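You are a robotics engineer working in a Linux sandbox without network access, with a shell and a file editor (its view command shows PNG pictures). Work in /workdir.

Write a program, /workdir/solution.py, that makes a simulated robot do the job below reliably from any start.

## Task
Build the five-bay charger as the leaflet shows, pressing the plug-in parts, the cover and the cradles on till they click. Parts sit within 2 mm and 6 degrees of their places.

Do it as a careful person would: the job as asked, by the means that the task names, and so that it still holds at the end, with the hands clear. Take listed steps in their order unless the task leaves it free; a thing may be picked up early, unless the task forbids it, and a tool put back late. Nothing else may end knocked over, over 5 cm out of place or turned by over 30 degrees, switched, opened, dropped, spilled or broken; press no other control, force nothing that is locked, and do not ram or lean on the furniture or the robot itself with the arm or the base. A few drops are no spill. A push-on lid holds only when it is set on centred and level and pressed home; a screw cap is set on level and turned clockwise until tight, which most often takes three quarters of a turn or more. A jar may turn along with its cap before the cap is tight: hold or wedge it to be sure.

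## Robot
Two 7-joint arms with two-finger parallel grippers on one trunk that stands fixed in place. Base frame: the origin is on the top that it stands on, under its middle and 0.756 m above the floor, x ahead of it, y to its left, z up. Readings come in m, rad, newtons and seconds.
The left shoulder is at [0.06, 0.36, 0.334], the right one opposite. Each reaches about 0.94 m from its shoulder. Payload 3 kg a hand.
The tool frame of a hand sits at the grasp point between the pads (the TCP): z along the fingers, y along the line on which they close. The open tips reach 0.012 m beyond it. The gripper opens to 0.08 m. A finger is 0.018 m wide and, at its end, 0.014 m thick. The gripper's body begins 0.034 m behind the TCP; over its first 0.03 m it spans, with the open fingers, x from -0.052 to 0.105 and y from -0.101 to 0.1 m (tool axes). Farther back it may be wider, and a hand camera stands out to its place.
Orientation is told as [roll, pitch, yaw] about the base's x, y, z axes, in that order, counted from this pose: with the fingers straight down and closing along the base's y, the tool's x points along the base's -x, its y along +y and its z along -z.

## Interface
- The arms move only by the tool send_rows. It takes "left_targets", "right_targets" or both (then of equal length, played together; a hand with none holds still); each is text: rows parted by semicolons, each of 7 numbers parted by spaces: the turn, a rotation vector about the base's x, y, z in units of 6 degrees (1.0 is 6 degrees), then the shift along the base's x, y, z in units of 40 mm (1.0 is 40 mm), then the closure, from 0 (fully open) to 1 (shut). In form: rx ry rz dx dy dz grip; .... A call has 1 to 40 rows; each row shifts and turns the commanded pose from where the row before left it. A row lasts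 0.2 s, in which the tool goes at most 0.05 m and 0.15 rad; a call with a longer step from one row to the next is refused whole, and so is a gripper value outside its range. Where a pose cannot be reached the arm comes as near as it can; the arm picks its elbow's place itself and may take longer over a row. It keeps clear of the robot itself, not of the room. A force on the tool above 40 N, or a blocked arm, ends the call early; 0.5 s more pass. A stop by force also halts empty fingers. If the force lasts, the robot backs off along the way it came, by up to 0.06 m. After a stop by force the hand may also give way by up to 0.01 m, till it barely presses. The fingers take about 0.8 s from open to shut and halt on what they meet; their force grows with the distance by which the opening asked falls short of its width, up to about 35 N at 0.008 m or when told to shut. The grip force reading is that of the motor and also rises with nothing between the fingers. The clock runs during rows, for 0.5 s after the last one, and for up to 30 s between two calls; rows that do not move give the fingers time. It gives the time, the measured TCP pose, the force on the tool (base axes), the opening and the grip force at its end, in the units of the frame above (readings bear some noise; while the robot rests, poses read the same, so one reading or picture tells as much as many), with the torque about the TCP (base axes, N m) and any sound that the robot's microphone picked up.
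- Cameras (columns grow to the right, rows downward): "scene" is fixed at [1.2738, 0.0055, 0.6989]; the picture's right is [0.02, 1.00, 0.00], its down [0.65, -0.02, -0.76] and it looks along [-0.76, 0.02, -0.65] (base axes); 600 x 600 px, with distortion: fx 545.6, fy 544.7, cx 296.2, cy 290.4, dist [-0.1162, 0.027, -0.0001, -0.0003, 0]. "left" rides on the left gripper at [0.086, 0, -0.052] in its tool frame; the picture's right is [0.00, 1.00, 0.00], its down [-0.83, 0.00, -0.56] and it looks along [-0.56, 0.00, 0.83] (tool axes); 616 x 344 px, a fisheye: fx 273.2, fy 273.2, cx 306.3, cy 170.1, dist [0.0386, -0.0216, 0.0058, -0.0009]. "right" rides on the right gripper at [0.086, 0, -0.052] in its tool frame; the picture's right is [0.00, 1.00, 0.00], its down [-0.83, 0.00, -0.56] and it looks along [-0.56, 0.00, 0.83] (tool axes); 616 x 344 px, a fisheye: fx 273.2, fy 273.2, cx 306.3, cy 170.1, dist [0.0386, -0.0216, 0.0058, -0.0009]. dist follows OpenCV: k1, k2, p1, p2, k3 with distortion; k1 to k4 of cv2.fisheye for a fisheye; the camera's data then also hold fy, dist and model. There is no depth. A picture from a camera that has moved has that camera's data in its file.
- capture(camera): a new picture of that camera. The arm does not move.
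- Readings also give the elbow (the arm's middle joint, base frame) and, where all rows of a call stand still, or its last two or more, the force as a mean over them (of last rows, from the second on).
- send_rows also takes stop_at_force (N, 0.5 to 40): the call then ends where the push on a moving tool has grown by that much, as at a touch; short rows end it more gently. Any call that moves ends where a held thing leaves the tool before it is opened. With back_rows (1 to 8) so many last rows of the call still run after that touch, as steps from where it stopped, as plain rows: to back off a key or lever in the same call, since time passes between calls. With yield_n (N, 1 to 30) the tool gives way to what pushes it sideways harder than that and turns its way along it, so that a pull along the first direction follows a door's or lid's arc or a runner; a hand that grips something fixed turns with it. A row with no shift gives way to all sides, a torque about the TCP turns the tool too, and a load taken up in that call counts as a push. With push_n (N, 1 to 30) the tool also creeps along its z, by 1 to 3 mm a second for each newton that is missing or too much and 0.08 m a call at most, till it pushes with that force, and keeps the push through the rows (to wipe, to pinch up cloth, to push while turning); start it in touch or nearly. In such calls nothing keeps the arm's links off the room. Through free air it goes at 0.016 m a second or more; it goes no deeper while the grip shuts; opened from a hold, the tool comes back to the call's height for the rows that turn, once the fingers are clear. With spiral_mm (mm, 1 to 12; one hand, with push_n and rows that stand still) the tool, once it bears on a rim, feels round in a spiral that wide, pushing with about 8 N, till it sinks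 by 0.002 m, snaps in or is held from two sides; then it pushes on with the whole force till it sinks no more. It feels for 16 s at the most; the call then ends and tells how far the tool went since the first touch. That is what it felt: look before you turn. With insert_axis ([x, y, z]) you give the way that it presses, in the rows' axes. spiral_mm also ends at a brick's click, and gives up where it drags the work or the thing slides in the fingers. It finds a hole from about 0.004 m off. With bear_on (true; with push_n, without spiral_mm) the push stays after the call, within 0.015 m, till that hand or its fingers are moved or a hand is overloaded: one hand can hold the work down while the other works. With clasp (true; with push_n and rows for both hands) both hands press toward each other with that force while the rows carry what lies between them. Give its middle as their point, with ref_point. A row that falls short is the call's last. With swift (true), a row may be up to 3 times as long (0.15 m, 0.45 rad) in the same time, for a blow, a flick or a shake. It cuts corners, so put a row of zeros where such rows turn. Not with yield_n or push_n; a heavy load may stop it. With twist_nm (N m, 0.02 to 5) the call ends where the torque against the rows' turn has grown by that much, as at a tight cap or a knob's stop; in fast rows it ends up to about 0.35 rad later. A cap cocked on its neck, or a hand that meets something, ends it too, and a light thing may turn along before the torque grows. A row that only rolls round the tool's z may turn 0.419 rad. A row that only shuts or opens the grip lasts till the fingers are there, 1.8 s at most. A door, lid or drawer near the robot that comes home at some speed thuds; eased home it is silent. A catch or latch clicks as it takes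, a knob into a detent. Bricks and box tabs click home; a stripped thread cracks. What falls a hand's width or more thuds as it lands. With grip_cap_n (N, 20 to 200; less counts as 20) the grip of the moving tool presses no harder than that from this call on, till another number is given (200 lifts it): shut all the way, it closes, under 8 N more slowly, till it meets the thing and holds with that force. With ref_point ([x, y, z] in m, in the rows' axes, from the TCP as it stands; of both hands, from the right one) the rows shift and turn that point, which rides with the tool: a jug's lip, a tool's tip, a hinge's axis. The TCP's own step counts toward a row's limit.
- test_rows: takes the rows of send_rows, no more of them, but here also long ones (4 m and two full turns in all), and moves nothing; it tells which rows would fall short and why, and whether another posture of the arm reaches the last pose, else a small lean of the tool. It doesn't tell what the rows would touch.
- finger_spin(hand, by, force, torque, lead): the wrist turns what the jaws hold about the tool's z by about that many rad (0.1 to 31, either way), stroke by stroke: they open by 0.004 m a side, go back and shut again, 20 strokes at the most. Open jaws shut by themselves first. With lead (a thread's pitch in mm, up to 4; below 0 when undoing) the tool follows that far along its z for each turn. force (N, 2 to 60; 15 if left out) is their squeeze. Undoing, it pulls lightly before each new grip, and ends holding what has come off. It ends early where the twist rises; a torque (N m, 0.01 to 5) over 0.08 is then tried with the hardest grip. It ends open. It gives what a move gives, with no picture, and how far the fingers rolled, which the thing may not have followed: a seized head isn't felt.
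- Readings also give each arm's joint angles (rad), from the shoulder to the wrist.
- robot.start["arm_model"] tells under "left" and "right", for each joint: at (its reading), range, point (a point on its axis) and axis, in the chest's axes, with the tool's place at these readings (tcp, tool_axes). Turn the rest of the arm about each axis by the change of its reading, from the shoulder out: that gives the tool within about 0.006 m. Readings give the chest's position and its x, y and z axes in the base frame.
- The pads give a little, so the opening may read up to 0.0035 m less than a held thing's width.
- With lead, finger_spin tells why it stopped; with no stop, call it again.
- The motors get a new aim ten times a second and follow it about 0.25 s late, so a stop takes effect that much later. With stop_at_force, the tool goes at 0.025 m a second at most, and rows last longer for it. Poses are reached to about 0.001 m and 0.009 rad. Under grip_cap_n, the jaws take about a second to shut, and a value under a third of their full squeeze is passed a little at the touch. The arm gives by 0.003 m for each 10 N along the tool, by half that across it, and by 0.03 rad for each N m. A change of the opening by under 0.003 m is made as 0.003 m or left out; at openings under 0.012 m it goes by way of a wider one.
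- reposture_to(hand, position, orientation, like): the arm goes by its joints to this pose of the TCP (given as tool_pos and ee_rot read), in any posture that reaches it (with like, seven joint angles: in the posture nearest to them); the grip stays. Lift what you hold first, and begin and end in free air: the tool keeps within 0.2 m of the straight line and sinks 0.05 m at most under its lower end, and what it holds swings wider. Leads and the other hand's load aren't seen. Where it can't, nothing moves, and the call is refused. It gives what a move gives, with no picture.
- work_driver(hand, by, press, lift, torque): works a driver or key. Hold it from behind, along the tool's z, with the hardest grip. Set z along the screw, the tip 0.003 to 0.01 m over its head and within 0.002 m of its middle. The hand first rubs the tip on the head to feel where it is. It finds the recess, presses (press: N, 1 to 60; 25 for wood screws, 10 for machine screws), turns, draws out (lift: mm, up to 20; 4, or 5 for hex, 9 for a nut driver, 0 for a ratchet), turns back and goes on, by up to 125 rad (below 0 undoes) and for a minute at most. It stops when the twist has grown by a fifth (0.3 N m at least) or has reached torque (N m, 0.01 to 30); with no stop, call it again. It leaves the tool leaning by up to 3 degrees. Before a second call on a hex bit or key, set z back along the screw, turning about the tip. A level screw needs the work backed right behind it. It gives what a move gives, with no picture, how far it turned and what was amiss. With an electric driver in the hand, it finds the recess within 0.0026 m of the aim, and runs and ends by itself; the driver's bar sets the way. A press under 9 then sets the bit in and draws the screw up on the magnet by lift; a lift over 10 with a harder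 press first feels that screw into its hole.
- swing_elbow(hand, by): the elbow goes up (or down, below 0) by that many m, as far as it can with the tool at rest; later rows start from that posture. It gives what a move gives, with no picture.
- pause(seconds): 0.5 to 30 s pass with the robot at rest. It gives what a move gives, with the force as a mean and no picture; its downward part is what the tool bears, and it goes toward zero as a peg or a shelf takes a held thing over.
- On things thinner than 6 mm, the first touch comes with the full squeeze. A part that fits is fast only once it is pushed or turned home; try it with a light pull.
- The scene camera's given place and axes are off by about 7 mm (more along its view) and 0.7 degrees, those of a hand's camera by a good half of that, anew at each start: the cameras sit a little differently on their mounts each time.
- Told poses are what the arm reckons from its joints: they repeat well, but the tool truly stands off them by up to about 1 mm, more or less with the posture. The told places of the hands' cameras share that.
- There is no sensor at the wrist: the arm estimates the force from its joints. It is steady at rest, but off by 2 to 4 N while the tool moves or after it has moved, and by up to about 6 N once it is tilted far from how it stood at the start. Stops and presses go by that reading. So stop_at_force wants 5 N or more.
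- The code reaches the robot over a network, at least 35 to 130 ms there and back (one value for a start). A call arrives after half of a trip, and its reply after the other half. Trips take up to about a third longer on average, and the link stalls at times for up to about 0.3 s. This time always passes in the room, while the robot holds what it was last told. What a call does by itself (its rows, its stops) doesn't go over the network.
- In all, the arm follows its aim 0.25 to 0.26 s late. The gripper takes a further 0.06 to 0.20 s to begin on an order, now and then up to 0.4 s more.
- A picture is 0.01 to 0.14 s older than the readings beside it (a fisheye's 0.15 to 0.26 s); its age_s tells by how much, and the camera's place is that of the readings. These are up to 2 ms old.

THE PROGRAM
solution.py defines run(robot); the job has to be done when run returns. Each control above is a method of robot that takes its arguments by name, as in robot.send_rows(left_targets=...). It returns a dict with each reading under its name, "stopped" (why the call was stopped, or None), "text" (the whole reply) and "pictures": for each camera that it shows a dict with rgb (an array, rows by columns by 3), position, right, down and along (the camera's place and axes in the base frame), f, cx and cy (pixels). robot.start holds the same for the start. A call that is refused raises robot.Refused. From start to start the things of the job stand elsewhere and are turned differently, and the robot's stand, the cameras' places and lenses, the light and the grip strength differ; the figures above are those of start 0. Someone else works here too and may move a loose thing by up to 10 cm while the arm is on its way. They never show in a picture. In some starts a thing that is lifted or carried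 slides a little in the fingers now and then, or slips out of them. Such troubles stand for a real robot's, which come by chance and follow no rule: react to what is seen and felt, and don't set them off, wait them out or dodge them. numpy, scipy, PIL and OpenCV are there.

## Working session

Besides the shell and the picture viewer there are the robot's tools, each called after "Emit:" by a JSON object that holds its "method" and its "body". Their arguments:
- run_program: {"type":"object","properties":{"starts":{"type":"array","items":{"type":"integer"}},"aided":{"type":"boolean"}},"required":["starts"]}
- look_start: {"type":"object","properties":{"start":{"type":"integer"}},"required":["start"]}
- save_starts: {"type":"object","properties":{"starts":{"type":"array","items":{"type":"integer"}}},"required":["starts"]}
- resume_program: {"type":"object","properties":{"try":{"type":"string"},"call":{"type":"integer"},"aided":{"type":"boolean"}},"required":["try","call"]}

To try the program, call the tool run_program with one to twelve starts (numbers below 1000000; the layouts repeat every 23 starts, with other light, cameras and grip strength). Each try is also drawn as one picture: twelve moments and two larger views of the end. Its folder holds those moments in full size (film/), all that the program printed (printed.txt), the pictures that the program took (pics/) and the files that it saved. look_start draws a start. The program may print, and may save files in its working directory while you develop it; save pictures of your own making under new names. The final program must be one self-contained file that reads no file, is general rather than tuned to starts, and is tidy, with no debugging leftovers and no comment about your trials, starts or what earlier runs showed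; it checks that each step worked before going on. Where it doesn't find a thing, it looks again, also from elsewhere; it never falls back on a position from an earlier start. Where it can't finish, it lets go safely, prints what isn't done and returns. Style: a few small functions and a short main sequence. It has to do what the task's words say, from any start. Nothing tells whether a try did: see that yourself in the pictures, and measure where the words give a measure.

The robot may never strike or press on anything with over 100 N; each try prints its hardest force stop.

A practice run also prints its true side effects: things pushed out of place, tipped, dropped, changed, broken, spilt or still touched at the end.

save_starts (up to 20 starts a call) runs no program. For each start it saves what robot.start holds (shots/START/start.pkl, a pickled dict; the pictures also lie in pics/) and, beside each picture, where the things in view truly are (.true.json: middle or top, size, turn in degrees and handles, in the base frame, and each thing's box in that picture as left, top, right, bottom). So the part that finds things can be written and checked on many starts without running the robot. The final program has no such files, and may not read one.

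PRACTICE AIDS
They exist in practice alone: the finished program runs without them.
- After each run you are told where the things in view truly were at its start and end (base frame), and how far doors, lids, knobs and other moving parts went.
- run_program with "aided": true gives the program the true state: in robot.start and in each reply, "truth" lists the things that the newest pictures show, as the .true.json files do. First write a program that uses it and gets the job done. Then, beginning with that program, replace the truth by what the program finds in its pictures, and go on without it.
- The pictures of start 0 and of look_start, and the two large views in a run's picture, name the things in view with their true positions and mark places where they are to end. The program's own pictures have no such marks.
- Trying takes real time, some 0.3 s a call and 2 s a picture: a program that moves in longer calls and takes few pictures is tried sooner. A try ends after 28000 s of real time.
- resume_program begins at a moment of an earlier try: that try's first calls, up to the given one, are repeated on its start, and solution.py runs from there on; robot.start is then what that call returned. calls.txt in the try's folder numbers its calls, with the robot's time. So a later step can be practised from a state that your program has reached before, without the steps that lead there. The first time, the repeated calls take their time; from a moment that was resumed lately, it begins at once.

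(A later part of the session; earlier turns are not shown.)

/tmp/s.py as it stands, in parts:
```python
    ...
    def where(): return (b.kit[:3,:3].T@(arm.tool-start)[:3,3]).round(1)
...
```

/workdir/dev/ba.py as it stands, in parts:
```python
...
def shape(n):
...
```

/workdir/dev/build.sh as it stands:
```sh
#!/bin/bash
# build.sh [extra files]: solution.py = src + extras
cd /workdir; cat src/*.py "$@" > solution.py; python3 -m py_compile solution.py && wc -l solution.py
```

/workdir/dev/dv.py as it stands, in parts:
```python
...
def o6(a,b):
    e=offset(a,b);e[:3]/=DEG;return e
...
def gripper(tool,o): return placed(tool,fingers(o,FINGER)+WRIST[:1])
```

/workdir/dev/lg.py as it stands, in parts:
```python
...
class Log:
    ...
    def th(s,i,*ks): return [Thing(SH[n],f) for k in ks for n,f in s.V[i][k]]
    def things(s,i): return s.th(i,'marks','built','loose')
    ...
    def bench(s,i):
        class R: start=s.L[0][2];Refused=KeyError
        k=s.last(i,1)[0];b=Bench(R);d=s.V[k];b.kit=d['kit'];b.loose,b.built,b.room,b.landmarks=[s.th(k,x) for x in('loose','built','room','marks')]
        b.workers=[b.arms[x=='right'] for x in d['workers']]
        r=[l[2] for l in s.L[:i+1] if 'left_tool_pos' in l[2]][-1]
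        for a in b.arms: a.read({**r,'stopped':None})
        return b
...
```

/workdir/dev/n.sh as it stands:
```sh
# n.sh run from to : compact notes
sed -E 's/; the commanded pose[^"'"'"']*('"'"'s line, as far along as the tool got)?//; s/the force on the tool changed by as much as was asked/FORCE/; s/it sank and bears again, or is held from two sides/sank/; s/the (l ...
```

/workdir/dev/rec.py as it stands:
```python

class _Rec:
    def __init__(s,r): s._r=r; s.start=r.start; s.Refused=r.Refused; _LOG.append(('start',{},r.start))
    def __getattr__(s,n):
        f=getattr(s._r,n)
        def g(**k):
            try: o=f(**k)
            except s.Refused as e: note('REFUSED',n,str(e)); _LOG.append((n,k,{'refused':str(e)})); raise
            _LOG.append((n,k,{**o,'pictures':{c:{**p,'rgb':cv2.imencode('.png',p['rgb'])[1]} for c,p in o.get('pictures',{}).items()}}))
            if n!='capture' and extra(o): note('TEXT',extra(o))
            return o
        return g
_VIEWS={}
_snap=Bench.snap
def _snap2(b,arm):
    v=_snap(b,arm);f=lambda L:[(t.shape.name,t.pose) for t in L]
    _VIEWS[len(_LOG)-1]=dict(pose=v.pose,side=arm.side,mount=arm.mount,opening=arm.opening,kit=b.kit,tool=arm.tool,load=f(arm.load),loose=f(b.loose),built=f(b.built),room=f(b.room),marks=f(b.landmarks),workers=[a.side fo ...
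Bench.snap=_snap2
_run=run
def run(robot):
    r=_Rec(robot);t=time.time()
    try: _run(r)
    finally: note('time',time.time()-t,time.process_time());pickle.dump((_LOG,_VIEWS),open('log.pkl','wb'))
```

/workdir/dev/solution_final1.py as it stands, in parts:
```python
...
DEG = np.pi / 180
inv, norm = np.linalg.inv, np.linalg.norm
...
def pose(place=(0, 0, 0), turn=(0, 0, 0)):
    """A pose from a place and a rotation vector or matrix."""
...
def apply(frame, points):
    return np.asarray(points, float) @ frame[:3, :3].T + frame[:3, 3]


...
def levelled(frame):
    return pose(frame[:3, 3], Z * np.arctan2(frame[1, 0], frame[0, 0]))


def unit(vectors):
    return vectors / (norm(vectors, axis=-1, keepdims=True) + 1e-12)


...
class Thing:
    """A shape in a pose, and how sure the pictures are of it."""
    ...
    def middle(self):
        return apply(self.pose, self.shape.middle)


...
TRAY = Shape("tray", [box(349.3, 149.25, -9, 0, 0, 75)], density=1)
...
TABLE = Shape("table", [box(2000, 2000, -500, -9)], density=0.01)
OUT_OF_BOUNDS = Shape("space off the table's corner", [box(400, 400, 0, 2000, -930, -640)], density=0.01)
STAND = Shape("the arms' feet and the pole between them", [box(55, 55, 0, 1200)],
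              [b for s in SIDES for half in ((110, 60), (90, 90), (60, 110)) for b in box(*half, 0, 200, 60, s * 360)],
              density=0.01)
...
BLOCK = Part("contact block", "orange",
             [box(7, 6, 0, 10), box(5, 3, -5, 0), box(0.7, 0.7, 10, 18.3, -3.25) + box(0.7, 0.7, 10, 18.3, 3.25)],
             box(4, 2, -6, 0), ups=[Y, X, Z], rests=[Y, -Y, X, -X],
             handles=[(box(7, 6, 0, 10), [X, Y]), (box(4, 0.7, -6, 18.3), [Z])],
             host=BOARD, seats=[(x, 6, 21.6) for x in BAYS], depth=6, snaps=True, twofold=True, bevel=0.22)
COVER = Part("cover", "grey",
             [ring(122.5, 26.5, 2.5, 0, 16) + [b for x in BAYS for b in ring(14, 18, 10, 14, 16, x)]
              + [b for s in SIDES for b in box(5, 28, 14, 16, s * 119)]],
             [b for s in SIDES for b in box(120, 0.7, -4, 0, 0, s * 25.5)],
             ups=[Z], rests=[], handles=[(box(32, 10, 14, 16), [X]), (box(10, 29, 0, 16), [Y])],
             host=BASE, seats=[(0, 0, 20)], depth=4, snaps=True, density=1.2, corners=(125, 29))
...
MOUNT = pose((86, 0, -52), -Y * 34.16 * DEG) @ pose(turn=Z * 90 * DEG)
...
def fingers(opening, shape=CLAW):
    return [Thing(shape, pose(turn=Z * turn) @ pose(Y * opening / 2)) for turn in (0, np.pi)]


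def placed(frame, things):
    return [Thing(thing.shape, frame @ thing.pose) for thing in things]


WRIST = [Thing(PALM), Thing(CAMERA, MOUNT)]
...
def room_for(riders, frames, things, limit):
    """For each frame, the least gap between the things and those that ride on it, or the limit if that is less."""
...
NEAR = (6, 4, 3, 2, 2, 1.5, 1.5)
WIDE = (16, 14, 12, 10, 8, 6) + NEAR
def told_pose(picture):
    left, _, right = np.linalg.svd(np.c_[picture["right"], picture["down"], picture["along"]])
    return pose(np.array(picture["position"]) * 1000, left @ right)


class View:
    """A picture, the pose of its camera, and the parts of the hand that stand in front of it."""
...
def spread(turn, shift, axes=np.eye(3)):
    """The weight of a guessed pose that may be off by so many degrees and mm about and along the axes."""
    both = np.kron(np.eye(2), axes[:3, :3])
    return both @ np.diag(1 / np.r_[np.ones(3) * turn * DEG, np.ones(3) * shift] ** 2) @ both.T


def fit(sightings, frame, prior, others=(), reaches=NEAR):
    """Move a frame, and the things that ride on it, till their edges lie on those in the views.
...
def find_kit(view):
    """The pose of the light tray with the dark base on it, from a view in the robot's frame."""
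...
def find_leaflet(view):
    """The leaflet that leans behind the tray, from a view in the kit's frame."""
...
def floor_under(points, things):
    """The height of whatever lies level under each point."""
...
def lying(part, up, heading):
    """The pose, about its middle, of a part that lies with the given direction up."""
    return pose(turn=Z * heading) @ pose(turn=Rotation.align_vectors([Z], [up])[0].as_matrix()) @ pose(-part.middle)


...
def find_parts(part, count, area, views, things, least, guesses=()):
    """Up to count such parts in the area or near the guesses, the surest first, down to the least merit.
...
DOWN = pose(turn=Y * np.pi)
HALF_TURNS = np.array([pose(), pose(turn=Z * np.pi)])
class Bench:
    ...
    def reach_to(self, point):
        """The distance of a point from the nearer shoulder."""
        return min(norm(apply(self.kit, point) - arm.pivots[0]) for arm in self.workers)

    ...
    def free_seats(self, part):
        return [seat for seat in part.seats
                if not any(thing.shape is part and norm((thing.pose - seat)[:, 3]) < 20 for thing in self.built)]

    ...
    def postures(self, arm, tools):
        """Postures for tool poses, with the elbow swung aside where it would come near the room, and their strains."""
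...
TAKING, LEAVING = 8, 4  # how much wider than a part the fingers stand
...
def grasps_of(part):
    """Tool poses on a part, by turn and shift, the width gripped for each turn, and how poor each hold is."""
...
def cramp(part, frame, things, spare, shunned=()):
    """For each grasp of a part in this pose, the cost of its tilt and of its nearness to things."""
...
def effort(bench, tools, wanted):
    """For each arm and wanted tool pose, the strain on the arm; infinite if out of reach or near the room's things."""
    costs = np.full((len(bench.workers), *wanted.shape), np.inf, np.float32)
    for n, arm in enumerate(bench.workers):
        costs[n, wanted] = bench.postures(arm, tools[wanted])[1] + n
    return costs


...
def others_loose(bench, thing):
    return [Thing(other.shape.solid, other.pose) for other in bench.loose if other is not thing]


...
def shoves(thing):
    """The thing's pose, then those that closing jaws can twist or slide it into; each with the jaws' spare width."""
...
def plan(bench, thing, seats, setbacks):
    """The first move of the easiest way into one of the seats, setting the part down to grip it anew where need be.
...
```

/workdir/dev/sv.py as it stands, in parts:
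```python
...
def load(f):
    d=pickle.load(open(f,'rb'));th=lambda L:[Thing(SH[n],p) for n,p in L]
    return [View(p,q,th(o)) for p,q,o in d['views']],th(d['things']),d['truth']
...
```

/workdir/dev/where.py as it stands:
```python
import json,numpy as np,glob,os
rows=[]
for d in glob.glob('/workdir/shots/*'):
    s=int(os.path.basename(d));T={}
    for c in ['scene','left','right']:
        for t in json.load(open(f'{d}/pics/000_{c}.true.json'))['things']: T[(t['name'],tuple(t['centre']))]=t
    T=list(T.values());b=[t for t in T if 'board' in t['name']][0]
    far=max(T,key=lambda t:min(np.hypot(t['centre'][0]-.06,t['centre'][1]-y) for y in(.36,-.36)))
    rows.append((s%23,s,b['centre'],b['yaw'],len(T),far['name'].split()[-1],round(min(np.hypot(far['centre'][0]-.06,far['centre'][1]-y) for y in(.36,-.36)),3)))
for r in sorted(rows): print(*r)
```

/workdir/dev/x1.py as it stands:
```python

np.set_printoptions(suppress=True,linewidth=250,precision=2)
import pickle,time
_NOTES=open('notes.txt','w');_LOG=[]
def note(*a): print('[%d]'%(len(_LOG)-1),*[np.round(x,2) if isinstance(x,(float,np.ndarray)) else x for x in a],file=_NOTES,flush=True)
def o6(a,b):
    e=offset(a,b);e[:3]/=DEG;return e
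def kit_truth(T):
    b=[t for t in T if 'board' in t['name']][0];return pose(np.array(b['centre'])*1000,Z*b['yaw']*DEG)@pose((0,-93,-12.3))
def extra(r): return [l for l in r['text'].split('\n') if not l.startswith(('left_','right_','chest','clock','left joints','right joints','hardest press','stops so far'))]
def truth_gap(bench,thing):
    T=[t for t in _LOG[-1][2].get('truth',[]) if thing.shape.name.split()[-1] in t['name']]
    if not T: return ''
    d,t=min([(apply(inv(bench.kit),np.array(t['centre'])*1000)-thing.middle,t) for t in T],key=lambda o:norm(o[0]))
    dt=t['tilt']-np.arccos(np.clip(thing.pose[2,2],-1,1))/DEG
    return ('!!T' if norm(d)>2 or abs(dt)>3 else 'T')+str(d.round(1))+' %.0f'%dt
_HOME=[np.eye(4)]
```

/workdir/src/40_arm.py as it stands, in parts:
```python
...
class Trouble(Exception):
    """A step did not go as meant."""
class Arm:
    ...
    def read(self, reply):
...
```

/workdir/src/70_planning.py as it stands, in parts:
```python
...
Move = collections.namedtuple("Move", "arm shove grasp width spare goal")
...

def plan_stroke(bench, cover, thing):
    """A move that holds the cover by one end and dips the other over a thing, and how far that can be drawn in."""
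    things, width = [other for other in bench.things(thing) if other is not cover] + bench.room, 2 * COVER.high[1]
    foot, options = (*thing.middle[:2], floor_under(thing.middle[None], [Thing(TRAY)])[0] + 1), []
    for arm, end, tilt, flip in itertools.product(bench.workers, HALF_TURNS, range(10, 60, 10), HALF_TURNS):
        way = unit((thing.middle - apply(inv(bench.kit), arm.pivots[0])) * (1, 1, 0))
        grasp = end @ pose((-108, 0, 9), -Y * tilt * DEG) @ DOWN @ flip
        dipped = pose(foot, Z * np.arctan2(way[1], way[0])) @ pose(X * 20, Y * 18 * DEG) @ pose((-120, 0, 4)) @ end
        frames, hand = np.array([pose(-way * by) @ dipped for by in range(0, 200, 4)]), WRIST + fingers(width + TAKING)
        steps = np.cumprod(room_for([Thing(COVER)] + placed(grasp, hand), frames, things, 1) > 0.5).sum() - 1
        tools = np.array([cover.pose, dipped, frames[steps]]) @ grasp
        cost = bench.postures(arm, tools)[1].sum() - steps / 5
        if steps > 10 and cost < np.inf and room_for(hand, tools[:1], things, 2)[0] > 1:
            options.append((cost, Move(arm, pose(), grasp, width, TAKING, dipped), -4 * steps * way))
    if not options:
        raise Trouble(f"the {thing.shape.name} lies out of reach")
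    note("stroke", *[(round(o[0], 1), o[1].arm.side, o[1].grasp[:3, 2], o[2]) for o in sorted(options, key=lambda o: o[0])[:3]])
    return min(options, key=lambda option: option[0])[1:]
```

```bash
cd /workdir; python3 dev/where.py | grep '^17'; cat dev/far3.py; cat dev/lg.py
```

```text
17 17 [0.492, -0.037, 0.012] 14.0 16 block 0.864
17 500 [0.649, -0.049, 0.017] 14.0 16 block 1.017
17 2317 [0.649, -0.049, 0.016] 14.0 16 block 1.017
17 2340 [0.649, -0.049, 0.016] 14.0 16 block 1.017
17 2363 [0.649, -0.049, 0.018] 14.0 16 block 1.016
17 2386 [0.492, -0.037, 0.012] 14.0 16 block 0.864
17 2409 [0.649, -0.049, 0.02] 14.0 16 block 1.017
17 2432 [0.649, -0.049, 0.021] 14.0 16 block 1.016
17 2455 [0.649, -0.049, 0.02] 14.0 16 block 1.017
17 4617 [0.649, -0.049, 0.018] 14.0 16 block 1.016
17 4640 [0.649, -0.049, 0.018] 14.0 16 block 1.016
17 4663 [0.649, -0.049, 0.02] 14.0 16 block 1.017
17 4686 [0.649, -0.049, 0.017] 14.0 16 block 1.017
17 4709 [0.649, -0.049, 0.014] 14.0 16 block 1.017
17 4732 [0.492, -0.037, 0.012] 14.0 16 block 0.864
17 4755 [0.492, -0.037, 0.013] 14.0 16 block 0.864
17 4778 [0.649, -0.049, 0.019] 14.0 16 block 1.017
17 4801 [0.649, -0.049, 0.015] 14.0 16 block 1.016
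17 4824 [0.649, -0.049, 0.016] 14.0 16 block 1.017
17 4847 [0.649, -0.049, 0.014] 14.0 16 block 1.016
17 4870 [0.649, -0.049, 0.015] 14.0 16 block 1.016
17 4893 [0.649, -0.049, 0.02] 14.0 16 block 1.016
17 4916 [0.649, -0.049, 0.015] 14.0 16 block 1.017
17 4939 [0.492, -0.037, 0.012] 14.0 16 block 0.864
17 4962 [0.649, -0.049, 0.019] 14.0 16 block 1.017
17 4985 [0.649, -0.049, 0.019] 14.0 16 block 1.016
17 5008 [0.649, -0.049, 0.019] 14.0 16 block 1.017
17 5031 [0.649, -0.049, 0.018] 14.0 16 block 1.017
17 5054 [0.649, -0.049, 0.015] 14.0 16 block 1.017
17 900007 [0.649, -0.049, 0.019] 14.0 16 block 1.016
exec(open('/workdir/dev/lg.py').read())
L=Log('028_start86');k=[k for k in L.V if len(L.V[k]['loose'])>=16][0];b=L.bench(k);far=kit_truth(truth_of(2317));leaf=b.room[0].pose
b.kit=far;b.room[-1]=Thing(STAND,inv(far))
def slide_tray(bench,goal):
    print('goal',o6(bench.kit,goal))
    tools = np.array([pose((x, 0, 16)) @ DOWN @ flip for x in BAYS[1:-1] for flip in HALF_TURNS])
    free = room_for(WRIST + fingers(70), tools, bench.things(), 2) > 1
    print(free,effort(bench, tools, free) + effort(bench, inv(bench.kit) @ goal @ tools, free));bench.kit=goal
draw_tray_near(b);pull=b.drawn;print(pull)
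b.room=[Thing(LEAFLET,pose(X*pull)@leaf),Thing(TABLE),Thing(OUT_OF_BOUNDS,pose(X*pull)),Thing(STAND,inv(b.kit))]
th=[t for t in b.loose if t.middle[0]>360][0];th.pose=pose(X*pull)@th.pose
cv=[t for t in b.loose if t.shape is COVER][0]
t=time.time();m,s=plan_stroke(b,cv,th);print(time.time()-t,s,th.middle+s)
for a in range(0,360,45):
    t2=Thing(BLOCK,nudged(pose(s*0.92)@th.pose,np.r_[0,0,a*DEG,0,0,0]));b.loose=[t for t in b.loose if t.shape not in(BLOCK,MODULE,BAR)]+[t2]
    print(a,b.reach_to(t2.middle),plan(b,t2,[x@w for x in BLOCK.seats[-1:] for w in BLOCK.twins],0) is not None)
exec(open('/workdir/dev/dv.py').read())
I=np.eye(4);SH={x.name:x for x in (*LANDMARKS,*NAMES.values(),LEAFLET,TABLE,OUT_OF_BOUNDS,STAND)};SH["pole between the arms"]=STAND
class Log:
    def __init__(s,run): s.dir=glob.glob(f'/workdir/runs/{run}'+('' if '_' in run else '*'))[0];s.L,s.V=pickle.load(open(s.dir+'/log.pkl','rb'))
    def pic(s,i): p=list(s.L[i][2]['pictures'].values())[0];return {**p,'rgb':cv2.imdecode(p['rgb'],1)}
    def th(s,i,*ks): return [Thing(SH[n],f) for k in ks for n,f in s.V[i][k]]
    def things(s,i): return s.th(i,'marks','built','loose')
    def held(s,i,v): return placed(v.pose@inv(s.V[i]['mount']),s.th(i,'load'))
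    def view(s,i,anch=True):
        d=s.V[i];v=View(s.pic(i),d['pose'],gripper(inv(d['mount']),d['opening']))
        if anch: T=s.things(i);anchor(v,T[:3],spread(.12,.5),T+s.held(i,v))
        return v
    def last(s,i,n=3): return [k for k in s.V if k<=i][-n:]
    def views(s,i,n=3): return [s.view(k) for k in s.last(i,n)]
    def truth(s,i,name=''):
        K=s.V[s.last(i,1)[0]]['kit']
        return [(t['name'].split()[-1],apply(inv(K),np.array(t['centre'])*1000).round(1),round(t['yaw']-np.arctan2(K[1,0],K[0,0])/DEG),t['tilt']) for t in s.L[i][2].get('truth',[]) if name in t['name']]
    def bench(s,i):
        class R: start=s.L[0][2];Refused=KeyError
        k=s.last(i,1)[0];b=Bench(R);d=s.V[k];b.kit=d['kit'];b.loose,b.built,b.room,b.landmarks=[s.th(k,x) for x in('loose','built','room','marks')]
        b.workers=[b.arms[x=='right'] for x in d['workers']]
        r=[l[2] for l in s.L[:i+1] if 'left_tool_pos' in l[2]][-1]
        for a in b.arms: a.read({**r,'stopped':None})
        return b
def sheet(ims,n=3,f='v/a.png'):
    ims=list(ims);ims+=[ims[0]*0]*(-len(ims)%n);cv2.imwrite('/workdir/'+f,np.vstack([np.hstack(ims[i:i+n]) for i in range(0,len(ims),n)]))
```

```bash
cd /workdir && ls runs/043_start4617/pics | grep scene; cat runs/043_start4617/pics/987_right.json; echo; ls runs/043_start4617/pics | grep json | sed 's/_/ /;s/.json//' | sort -n | awk '{printf "%s%s ",$1,substr($2,1,1)}'; echo; ls -d runs/037*; bash dev/n.sh 037_start2317 0 100000 150 | grep -n -i "rake\|stroke" | head
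```

```text
000_scene.json
000_scene.png
006_scene.json
006_scene.png
105_scene.json
105_scene.png
1164_scene.json
1164_scene.png
{"position": [0.7913, -0.0424, 0.1589], "right": [0.1718, -0.9852, -0.0019], "down": [-0.9658, -0.168, -0.1977], "along": [0.1944, 0.0359, -0.9803], "f": 273.2, "cx": 306.3, "cy": 170.1, "fy": 273.2, "dist": [0.0386, -0.0216, 0.0058, -0.0009], "model": "fisheye", "age_s": 0.199}
000l 000r 000s 006s 009r 012r 014r 016r 019r 021r 026l 029l 031l 037l 039l 042l 044l 047l 049l 051l 054l 056l 060l 062l 064l 068l 070l 073l 075l 077l 080l 090r 105s 109r 111r 114r 116r 118r 120r 125l 127l 129l 132l 134l 136l 138l 140l 143l 145l 147l 149l 151l 154l 156l 161l 164l 166l 168l 170l 172l 174l 176l 179l 182l 184l 186l 194r 205r 207r 218l 220l 222l 229r 238r 240r 242r 244r 257l 259l 261l 263l 266l 268l 274r 282r 284r 295l 297l 299l 301l 303l 305l 311r 320r 322r 324r 326r 337l 339l 341l 343l 345l 347l 354r 359r 361r 363r 365r 374l 377l 379l 384l 386l 388l 399r 409r 411r 413r 415r 430l 433l 435l 440l 442l 444l 453r 461r 463r 472l 474l 477l 484r 492r 494r 496r 511l 513l 515l 520l 522l 525l 533r 541r 543r 545r 547r 562l 564l 566l 572r 574r 576r 580r 590l 592l 594l 596l 598l 600l 609r 617r 619r 627l 629l 631l 639r 649r 651r 653r 655r 672l 674l 676l 678l 680l 682l 690r 696r 698r 707l 709l 711l 717r 725r 727r 739l 741l 743l 751r 758r 760r 770l 772l 774l 780l 782l 784l 787l 789l 791l 799r 819r 821r 832r 835r 838r 841r 843r 845r 852l 854l 856l 863r 865r 867r 875l 877l 879l 886r 888r 890r 897l 899l 902l 907l 909l 911l 913l 915l 917l 922l 924l 926l 928l 930l 932l 937l 939l 941l 943l 945l 947l 949l 951l 953l 963r 965r 967r 974l 976l 978l 985r 987r 989r 997l 999l 1001l 1008r 1010r 1012r 1019l 1021l 1023l 1031r 1033r 1035r 1042l 1044l 1046l 1051l 1053l 1055l 1057l 1059l 1061l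 1066l 1068l 1070l 1072l 1074l 1076l 1082l 1084l 1086l 1088l 1090l 1092l 1094l 1096l 1098l 1107r 1109r 1111r 1119l 1121l 1123l 1130r 1132r 1134r 1141l 1143l 1145l 1151r 1164s 1168r 1170r 1172r 1174r 1176r 1178r 1182l 1184l 1186l 1191l 1195l 1197l 1199l 1201l 1203l 1205l 1207l 1209l 1212l 1214l 1216l 1219l 1221l 1223l 1225l 1227l 1229l 
runs/037_start2317
runs/037_start2363
191:[701] stroke (-7.8, 'right', [.64, 0 , -.77], [-168.36, -35.2 , .] (-7.8, 'right', [.77, 0 , -.64], [-168.36, -35.2 , .] (1.1, 'right', [-.64, 0 , -.7
195:[720] raked [-.24 .36 -.26 -169.69 -34.47 .29] [1.2 .8 -.6]
```

```bash
cd /workdir && export OMP_NUM_THREADS=1 OPENBLAS_NUM_THREADS=1; bash dev/n.sh 037_start2317 640 720 400 | tail -22; cat > dev/far4.py <<'E'
exec(open('/workdir/dev/lg.py').read())
import json
def pic(run,n):
    p=json.load(open(f'/workdir/runs/{run}/pics/{n}.json'));p['rgb']=cv2.imread(f'/workdir/runs/{run}/pics/{n}.png')[...,::-1];return p
for run,names in (('043_start4617',('006_scene','105_scene')),):
    ks=[]
    for n in names:
        p=pic(run,n);s,k=find_kit(View(p,told_pose(p)));ks.append(k)
        su,lf=find_leaflet(View(p,inv(ks[0])@told_pose(p)));print(n,s,o6(I,k),su,o6(I,lf.pose))
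for r in ('037_start2317','037_start2363'):
    L=Log(r);k=[k for k in L.V if k>600][0];b=L.bench(k);print(r,o6(I,b.kit),o6(I,b.room[0].pose),[a.side for a in b.workers])
E
python3 dev/far4.py; python3 - <<'E'
import cv2,numpy as np
d='/workdir/runs/043_start4617/pics/'
n=['852_left','856_left','863_right','867_right','875_left','879_left']
im=[cv2.imread(d+x+'.png') for x in n]
cv2.imwrite('/workdir/v/a.png',np.vstack([np.hstack(im[i:i+2]) for i in (0,2,4)]))
E
```

```text
[653] inspect block [180.22 43.98 15.55] 16 ([180.3, 44.3, 14.1], .79
[653] plan 4.39 right 12.0 [0 0 -10.] twist 0 tilt [0, 0, 0] [0 6 21.6] [0 0 1.]
[661] last look [.1 .01 .04 .03 .12 .03] .56 .79 111
[663] gripped 12.0 11.3 [-.13 -.45 .11] [-.7 -.1 2.3]
[668] load [-.01 -0 .01 .09 -.06 .12] .49 11.3 T[-.5 .4 -.2] -0 
[668] line [.1 .1 -.11 -.02 -.95 -11.41] .6
[670] load [.02 -0 -.01 -.02 -.04 -.03] .6 11.3 T[-.6 -.1 .1] -0 
[670] line [-.12 -.28 .31 -.74 -.26 -.46] .63
[672] load [.02 -0 -0 .01 -.04 .] .61 11.3 T[-1.1 .7 .1] -0 
[672] line [.22 .25 -.34 .45 -.3 -.37] .59
[673] TEXT ["stop 13: FORCE"]
[673] down [-.18 -.29 .34 .23 .15 1.57] [1.3 -1 1.1] 
[674] TEXT ['heard: snap']
[675] push [-0 -.61 .34 -.17 -.05 .47] [-1.5 .3 21.7] True [-.23 -.1 -1.]
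[686] SEATED block [.57 .22 .39 -.02 .25 .46] .59
[695] inspect block [530.68 112.86 -2.99] 16 ([530.3, 112.5, -3.], .6
[701] inspect cover [3.17 176.41 14.4] 16 ([2.4, 176.7, 14.2], .6
[701] stroke (-7.8, 'right', [.64, 0 , -.77], [-168.36, -35.2 , .] (-7.8, 'right', [.77, 0 , -.64], [-168.36, -35.2 , .] (1.1, 'right', [-.64, 0 , -.77], [-168.36, -35.2 , .]
[709] last look [-.01 -.59 .04 .38 -.1 -.03] .56 .6 146
[711] gripped 58.0 58.0 [-.51 .72 -.9] [-1.4 .1 1.6]
[719] dipped [0 -0 .32 .24 -.18 .09] [-.3 .8 -.1] T[-1.1 .1 -1.6] 1
[720] raked [-.24 .36 -.26 -169.69 -34.47 .29] [1.2 .8 -.6]
006_scene 0.7064919681076913 [   0.37    0.31   14.7   652.13 -145.46    4.44] 0.9649795420903446 [ 60.11  -0.1   -0.6  -34.5  249.4  -10.06]
105_scene 0.7402944311863394 [   0.14    0.15   10.98  510.95 -180.56    6.71] 0.9598804071957581 [ 60.12  -0.11  -0.61 -34.43 249.35 -10.  ]
037_start2317 [   0.      0.     10.29  519.33 -176.06    3.99] [ 60.08   1.99   2.89 108.77 255.48  -9.44] ['right', 'left']
037_start2363 [   0.      0.     10.14  516.77 -176.41    5.8 ] [ 59.95   2.34   3.25 107.29 258.64  -9.87] ['right', 'left']
```

View /workdir/v/a.png

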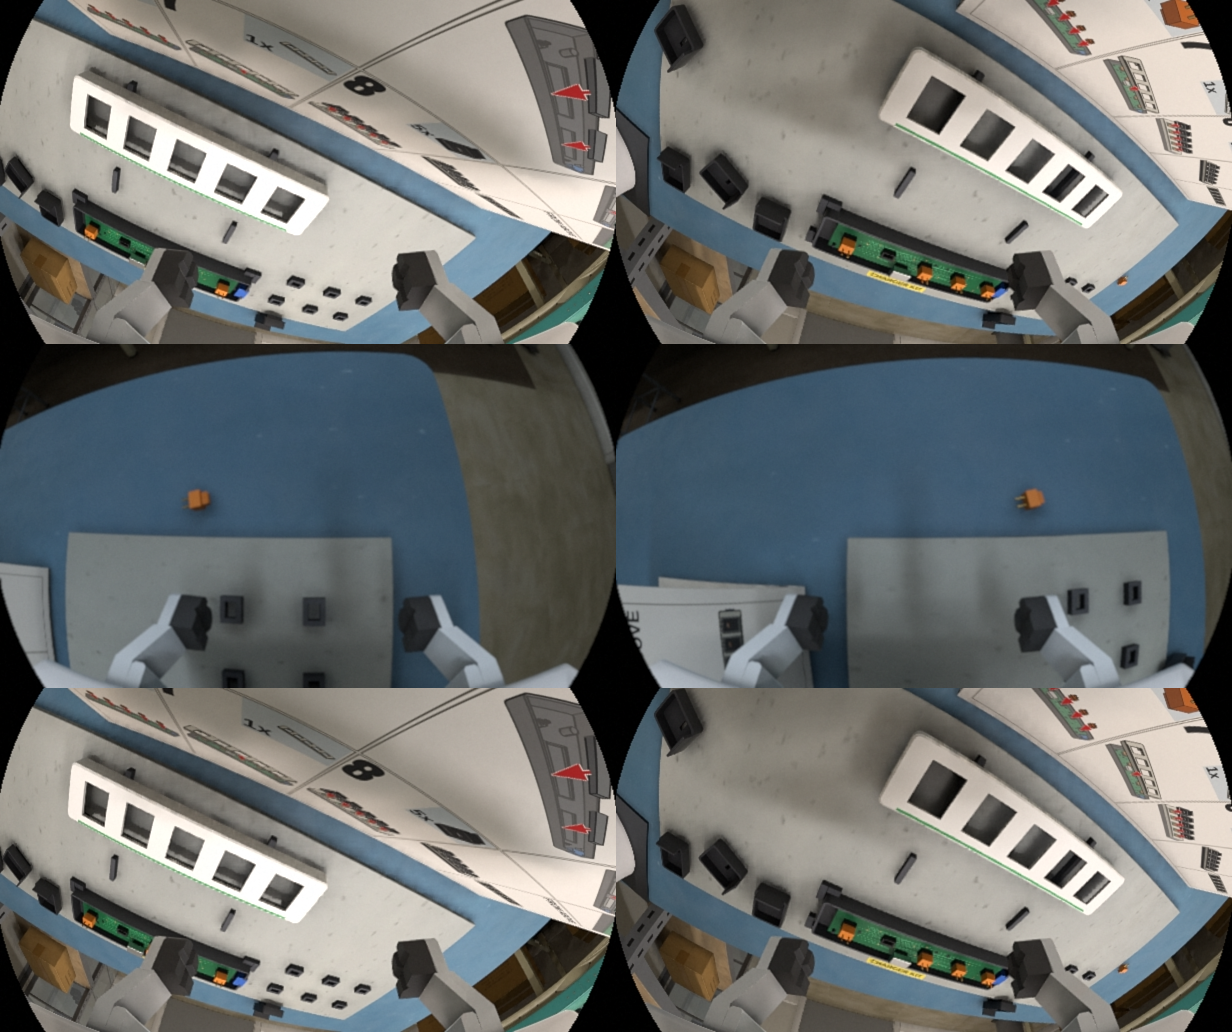

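```bash
cd /workdir && export OMP_NUM_THREADS=1 OPENBLAS_NUM_THREADS=1; bash dev/n.sh 037_start2317 720 800 200 | head -14; cat > dev/far4.py <<'E'
exec(open('/workdir/dev/lg.py').read())
import json
def pic(run,n):
    p=json.load(open(f'/workdir/runs/{run}/pics/{n}.json'));p['rgb']=cv2.imread(f'/workdir/runs/{run}/pics/{n}.png')[...,::-1];return p
run='043_start4617'
p=pic(run,'006_scene');_,k0=find_kit(View(p,told_pose(p)));_,lf=find_leaflet(View(p,inv(k0)@told_pose(p)))
p=pic(run,'105_scene');_,k1=find_kit(View(p,told_pose(p)));home=inv(k1)@k0
L=Log('037_start2317');k=[k for k in L.V if k>730][0];b=L.bench(k);print([(t.shape.name,t.middle) for t in b.loose])
kit=levelled(k1);vs=[]
for n in ('109_right','114_right','120_right','863_right','865_right','867_right'):
    p=pic(run,n);v=View(p,inv(kit)@told_pose(p),gripper(inv(MOUNT),80))
    for r in (WIDE,NEAR):
        seen,_=fit([(v,m) for m in b.landmarks],v.pose,spread(.5,8),b.landmarks,r);v.pose=v.pose@inv(seen)@v.pose
    kit=told_pose(p)@inv(v.pose);print(n,o6(I,kit));vs.append(v)
b.kit=levelled(kit);b.home=b.kit@home;print('drawn',b.drawn)
b.room=placed(home,[lf,Thing(OUT_OF_BOUNDS)])+[Thing(TABLE),Thing(STAND,inv(b.kit))]
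b.loose=[t for t in b.loose if t.shape is not BLOCK]
f=find_parts(BLOCK,1,np.array([(340,480),(0,200)]),vs[3:],b.things(),.3);th=f[0];b.loose.append(th)
print(th.middle,th.merit,th.pose[:3,:3],b.reach_to(th.middle),apply(b.kit,th.middle))
pickle.dump((b.kit,b.home,[(t.shape.name,t.pose) for t in b.room],th.pose),open('/tmp/far4.pkl','wb'))
print(plan(b,th,[x@w for x in b.free_seats(BLOCK) for w in BLOCK.twins],0))
E
python3 dev/far4.py
```

```text
[720] raked [-.24 .36 -.26 -169.69 -34.47 .29] [1.2 .8 -.6]
[728] load [-.01 -.01 -0 -.45 -.01 -.06] .51 58.0 T[-.2 .1 -.1] -0 
[728] line [.22 .15 -.09 .98 .25 -11.41] .86
[730] load [.01 -.01 -.01 .11 .01 -.03] .49 58.0 T[.6 .4 .4] -0 
[730] line [-.32 -.46 -0 -.33 -.66 -.36] .82
[731] set [.25 .4 .12 .38 .87 .12] [-.4 -1 -.4]
[745] inspect block [361.99 77.29 -3.01] 130 ([374.8, 82.2, -3.], .68
[751] inspect block [374.81 82.22 -3.] 16 ([374.7, 82.1, -3.], .75
[751] plan 28.64 right 24.3 [1.5 0 -12.] twist 0 tilt [30, 30, 30] [205.33 143.07 6.] [0 1 .]
[754] last look [.08 .1 .23 -.49 -.5 .4] .79 .75 135
[756] gripped 24.3 23.2 [.95 1.17 -.38] [-.2 .7 2.7]
[764] load [.02 -.01 -.01 -.06 .22 -.1] .63 23.2 T[-.4 .1 -1.7] 0 
[764] line [-.13 -.12 .03 -1.32 -.87 -12.43] .75
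[766] load [.03 -.01 -.02 .03 -.01 .04] .7 23.2 T[-.4 .1 -.5] -0 
[('cradle', array([-313.6 ,  -23.71,   14.42])), ('cradle', array([-318.26,  133.35,   14.38])), ('cradle', array([-241.39,    3.81,   14.4 ])), ('cradle', array([-177.32,  -23.17,   14.48])), ('cradle', array([ 155.63, -115.96,    5.4 ])), ('cover', array([  3.04, 177.69,  13.69]))]
109_right [   1.24   -1.34   11.37  509.35 -175.67    4.11]
114_right [   0.91   -0.07   10.25  509.86 -177.11    2.92]
120_right [   0.77    0.12   10.32  515.62 -171.22    1.41]
863_right [  -0.32   -0.41   10.01  526.87 -169.87   -0.67]
865_right [  -0.32   -0.19   10.09  525.99 -168.68   -0.8 ]
867_right [  -0.28   -0.47   10.37  528.02 -170.32    0.17]
drawn 145.29159737170073
[379.47  80.64  -3.  ] 0.6409351762451876 [[-0.98 -0.   -0.19]
 [-0.19  0.    0.98]
 [-0.    1.   -0.  ]] 954.2126106583762 [886.77 -22.69  -2.84]
None
```

```bash
cd /workdir && export OMP_NUM_THREADS=1 OPENBLAS_NUM_THREADS=1; cat > dev/far5.py <<'E'
exec(open('/workdir/dev/lg.py').read())
L=Log('037_start2317');k=[k for k in L.V if k>730][0];b=L.bench(k)
b.kit,b.home,room,P=pickle.load(open('/tmp/far4.pkl','rb'));b.room=[Thing(SH[n],f) for n,f in room]
base=[t for t in b.loose if t.shape is not BLOCK]
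def note(*a): pass
def blk(x,y,a):
    t=Thing(BLOCK,pose((x,y,-3))@lying(BLOCK,Y,a*DEG));b.loose=base+[t];return t
def first(th):
    grasps,w,poor=grasps_of(BLOCK);best=np.inf
    for start,spare in shoves(th):
        aside = norm(np.cross(BLOCK.middle - apply(inv(start), th.middle), grasps[:, :1, :3, 1]), axis=2) > 1
        c=poor+np.where(aside,np.inf,0)+cramp(BLOCK,start,b.things(th)+b.room,spare,others_loose(b,th))+min(spare-TAKING,6)
        best=min(best,(c+effort(b,start@grasps,c<np.inf)).min())
    return best
E
cat > dev/far6.py <<'E'
exec(open('/workdir/dev/far5.py').read())
for x,y in eval(sys.argv[1]):
    print(x,y,round(b.reach_to(np.array([x,y,-3]))),np.array([first(blk(x,y,a)) for a in range(0,180,20)]).round(0),flush=True)
E
(python3 dev/far6.py "[(379,80),(370,80),(375,30),(375,-20)]" > /tmp/a1 &  python3 dev/far6.py "[(375,-60),(375,-100),(350,-100),(320,-100)]" > /tmp/a2; wait); cat /tmp/a1 /tmp/a2
```

```text
379 80 954 [inf inf 16. 15. 12. 11. 14. 15. inf]
370 80 945 [11. 14. 12. 11.  6.  7. 10. 12. 15.]
375 30 942 [15. 21. 13. 10.  7.  5.  9. 12. 17.]
375 -20 936 [11. 12. 11.  6.  5.  5.  9. 11. 14.]
375 -60 933 [ 9. 11. 10.  6.  4.  5.  8. 10.  9.]
375 -100 932 [ 9. 10.  8.  5.  4.  5.  9. 10.  9.]
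350 -100 909 [10.  8.  4.  3.  4.  7.  5.  4.  8.]
320 -100 881 [9. 5. 3. 4. 9. 6. 4. 3. 5.]
```

```bash
cd /workdir && export OMP_NUM_THREADS=1 OPENBLAS_NUM_THREADS=1; cp -r src src_bak7; grep -n "def plan_stroke" -A22 src/70_planning.py | tail -8; python3 - <<'E'
p='/workdir/src/70_planning.py';s=open(p).read()
i=s.index('def plan_stroke')
tail=s[s.index('return min(options, key=lambda option: option[0])[1:]',i):].split('\n',1)[1]
s=s[:i]+'''def best_stroke(rake, things, spot, shoulder):
    """How much nearer a rake can draw what lies at a spot, and the stroke. It keeps by the tray and off the things."""
    ways = np.array([pose(turn=Z * turn * DEG)[:3, 0] for turn in range(0, 360, 10)])[:, None]
    lengths = np.arange(0, 260, 4)[:, None]
    strokes, ends = ways * lengths, spot + ways * np.maximum(lengths - 15, 0)
    room = room_for(rake, np.array([pose(stroke) for stroke in strokes.reshape(-1, 3)]), things, 1)
    free = np.cumprod((room.reshape(len(ways), -1) > 0.5) & (abs(ends - TRAY.middle)[..., 1] < 180), 1)
    gains = free * (norm(spot - shoulder) - norm(ends - shoulder, axis=2))
    return gains.max(), strokes.reshape(-1, 3)[gains.argmax()]


def plan_stroke(bench, cover, thing):
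    """A move that holds the cover by one end and dips the other over a thing, and the stroke that draws that in."""
    things, width = [other for other in bench.things(thing) if other is not cover] + bench.room, 2 * COVER.high[1]
    foot = np.r_[thing.middle[:2], floor_under(thing.middle[None], [Thing(TRAY)]) + 1]
    hand, options = WRIST + fingers(width + TAKING), []
    for arm, end, tilt, flip in itertools.product(bench.workers, HALF_TURNS, range(10, 60, 10), HALF_TURNS):
        shoulder, grasp = apply(inv(bench.kit), arm.pivots[0]), end @ pose((-108, 0, 9), -Y * tilt * DEG) @ DOWN @ flip
        heading = np.arctan2(*(foot - shoulder)[1::-1])
        dipped = pose(foot, Z * heading) @ pose(X * 20, Y * 18 * DEG) @ pose((-120, 0, 4)) @ end
        tools = np.array([cover.pose, dipped]) @ grasp
        cost = bench.postures(arm, tools)[1].sum()
        if cost < np.inf and room_for(hand, tools[:1], things, 2)[0] > 1:
            gain, stroke = best_stroke(placed(dipped, [Thing(COVER)] + placed(grasp, hand)), things, foot, shoulder)
            if gain > 3 and bench.postures(arm, pose(stroke) @ tools[1:])[1][0] < np.inf:
                options.append((cost - gain / 20, Move(arm, pose(), grasp, width, TAKING, dipped), stroke))
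    note("stroke", *[(round(o[0], 1), o[1].arm.side, o[1].grasp[:3, 2], o[2]) for o in sorted(options, key=lambda o: o[0])[:3]])
    if not options:
        raise Trouble(f"the {thing.shape.name} lies out of reach")
    return min(options, key=lambda option: option[0])[1:]
'''+tail
open(p,'w').write(s)
E
cat > dev/far7.py <<'E'
exec(open('/workdir/dev/far5.py').read())
cv=[t for t in b.loose if t.shape is COVER][0]
for x,y in ((530,113),(520,30),(500,200),(450,113),(379,80),(372,80),(375,0),(375,-70),(375,-100)):
    th=blk(x,y,11);t=time.time()
    try: m,s=plan_stroke(b,cv,th);e=th.middle+s-15*unit(s);print(x,y,round(time.time()-t,1),m.arm.side,s,e,round(b.reach_to(e)))
    except Trouble as e: print(x,y,e)
E
python3 dev/far7.py
```

```text
160-        tools = np.array([cover.pose, dipped, frames[steps]]) @ grasp
161-        cost = bench.postures(arm, tools)[1].sum() - steps / 5
162-        if steps > 10 and cost < np.inf and room_for(hand, tools[:1], things, 2)[0] > 1:
163-            options.append((cost, Move(arm, pose(), grasp, width, TAKING, dipped), -4 * steps * way))
164-    if not options:
165-        raise Trouble(f"the {thing.shape.name} lies out of reach")
166-    note("stroke", *[(round(o[0], 1), o[1].arm.side, o[1].grasp[:3, 2], o[2]) for o in sorted(options, key=lambda o: o[0])[:3]])
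167-    return min(options, key=lambda option: option[0])[1:]
530 113 1.8 right [-164.55 -196.11    0.  ] [375.09 -71.62  -3.  ] 933
520 30 1.8 right [-171.59 -143.98    0.  ] [ 359.9  -104.34   -3.  ] 918
500 200 1.9 left [-131.76 -110.56    0.  ] [379.73  99.08  -3.  ] 958
450 113 3.0 right [ -83.45 -229.28    0.  ] [ 371.68 -102.19   -3.  ] 929
379 80 3.7 right [ -18.06 -102.42    0.  ] [363.55  -7.65  -3.  ] 927
372 80 3.8 right [  -0. -196.    0.] [ 372. -101.   -3.] 930
375 0 4.0 right [-15.98 -90.6    0.  ] [361.63 -75.83  -3.  ] 920
375 -70 3.2 right [-26.   -45.03   0.  ] [ 356.5  -102.04   -3.  ] 915
375 -100 2.6 right [-39.39  -6.95   0.  ] [ 350.38 -104.34   -3.  ] 909
```

```bash
cd /workdir; bash dev/build.sh dev/x1.py dev/rec.py; tail -3 solution.py | cut -c1-100
```

```text
1634 solution.py
    r=_Rec(robot);t=time.time()
    try: _run(r)
    finally: note('time',time.time()-t,time.process_time());pickle.dump((_LOG,_VIEWS),open('log.pkl'
```

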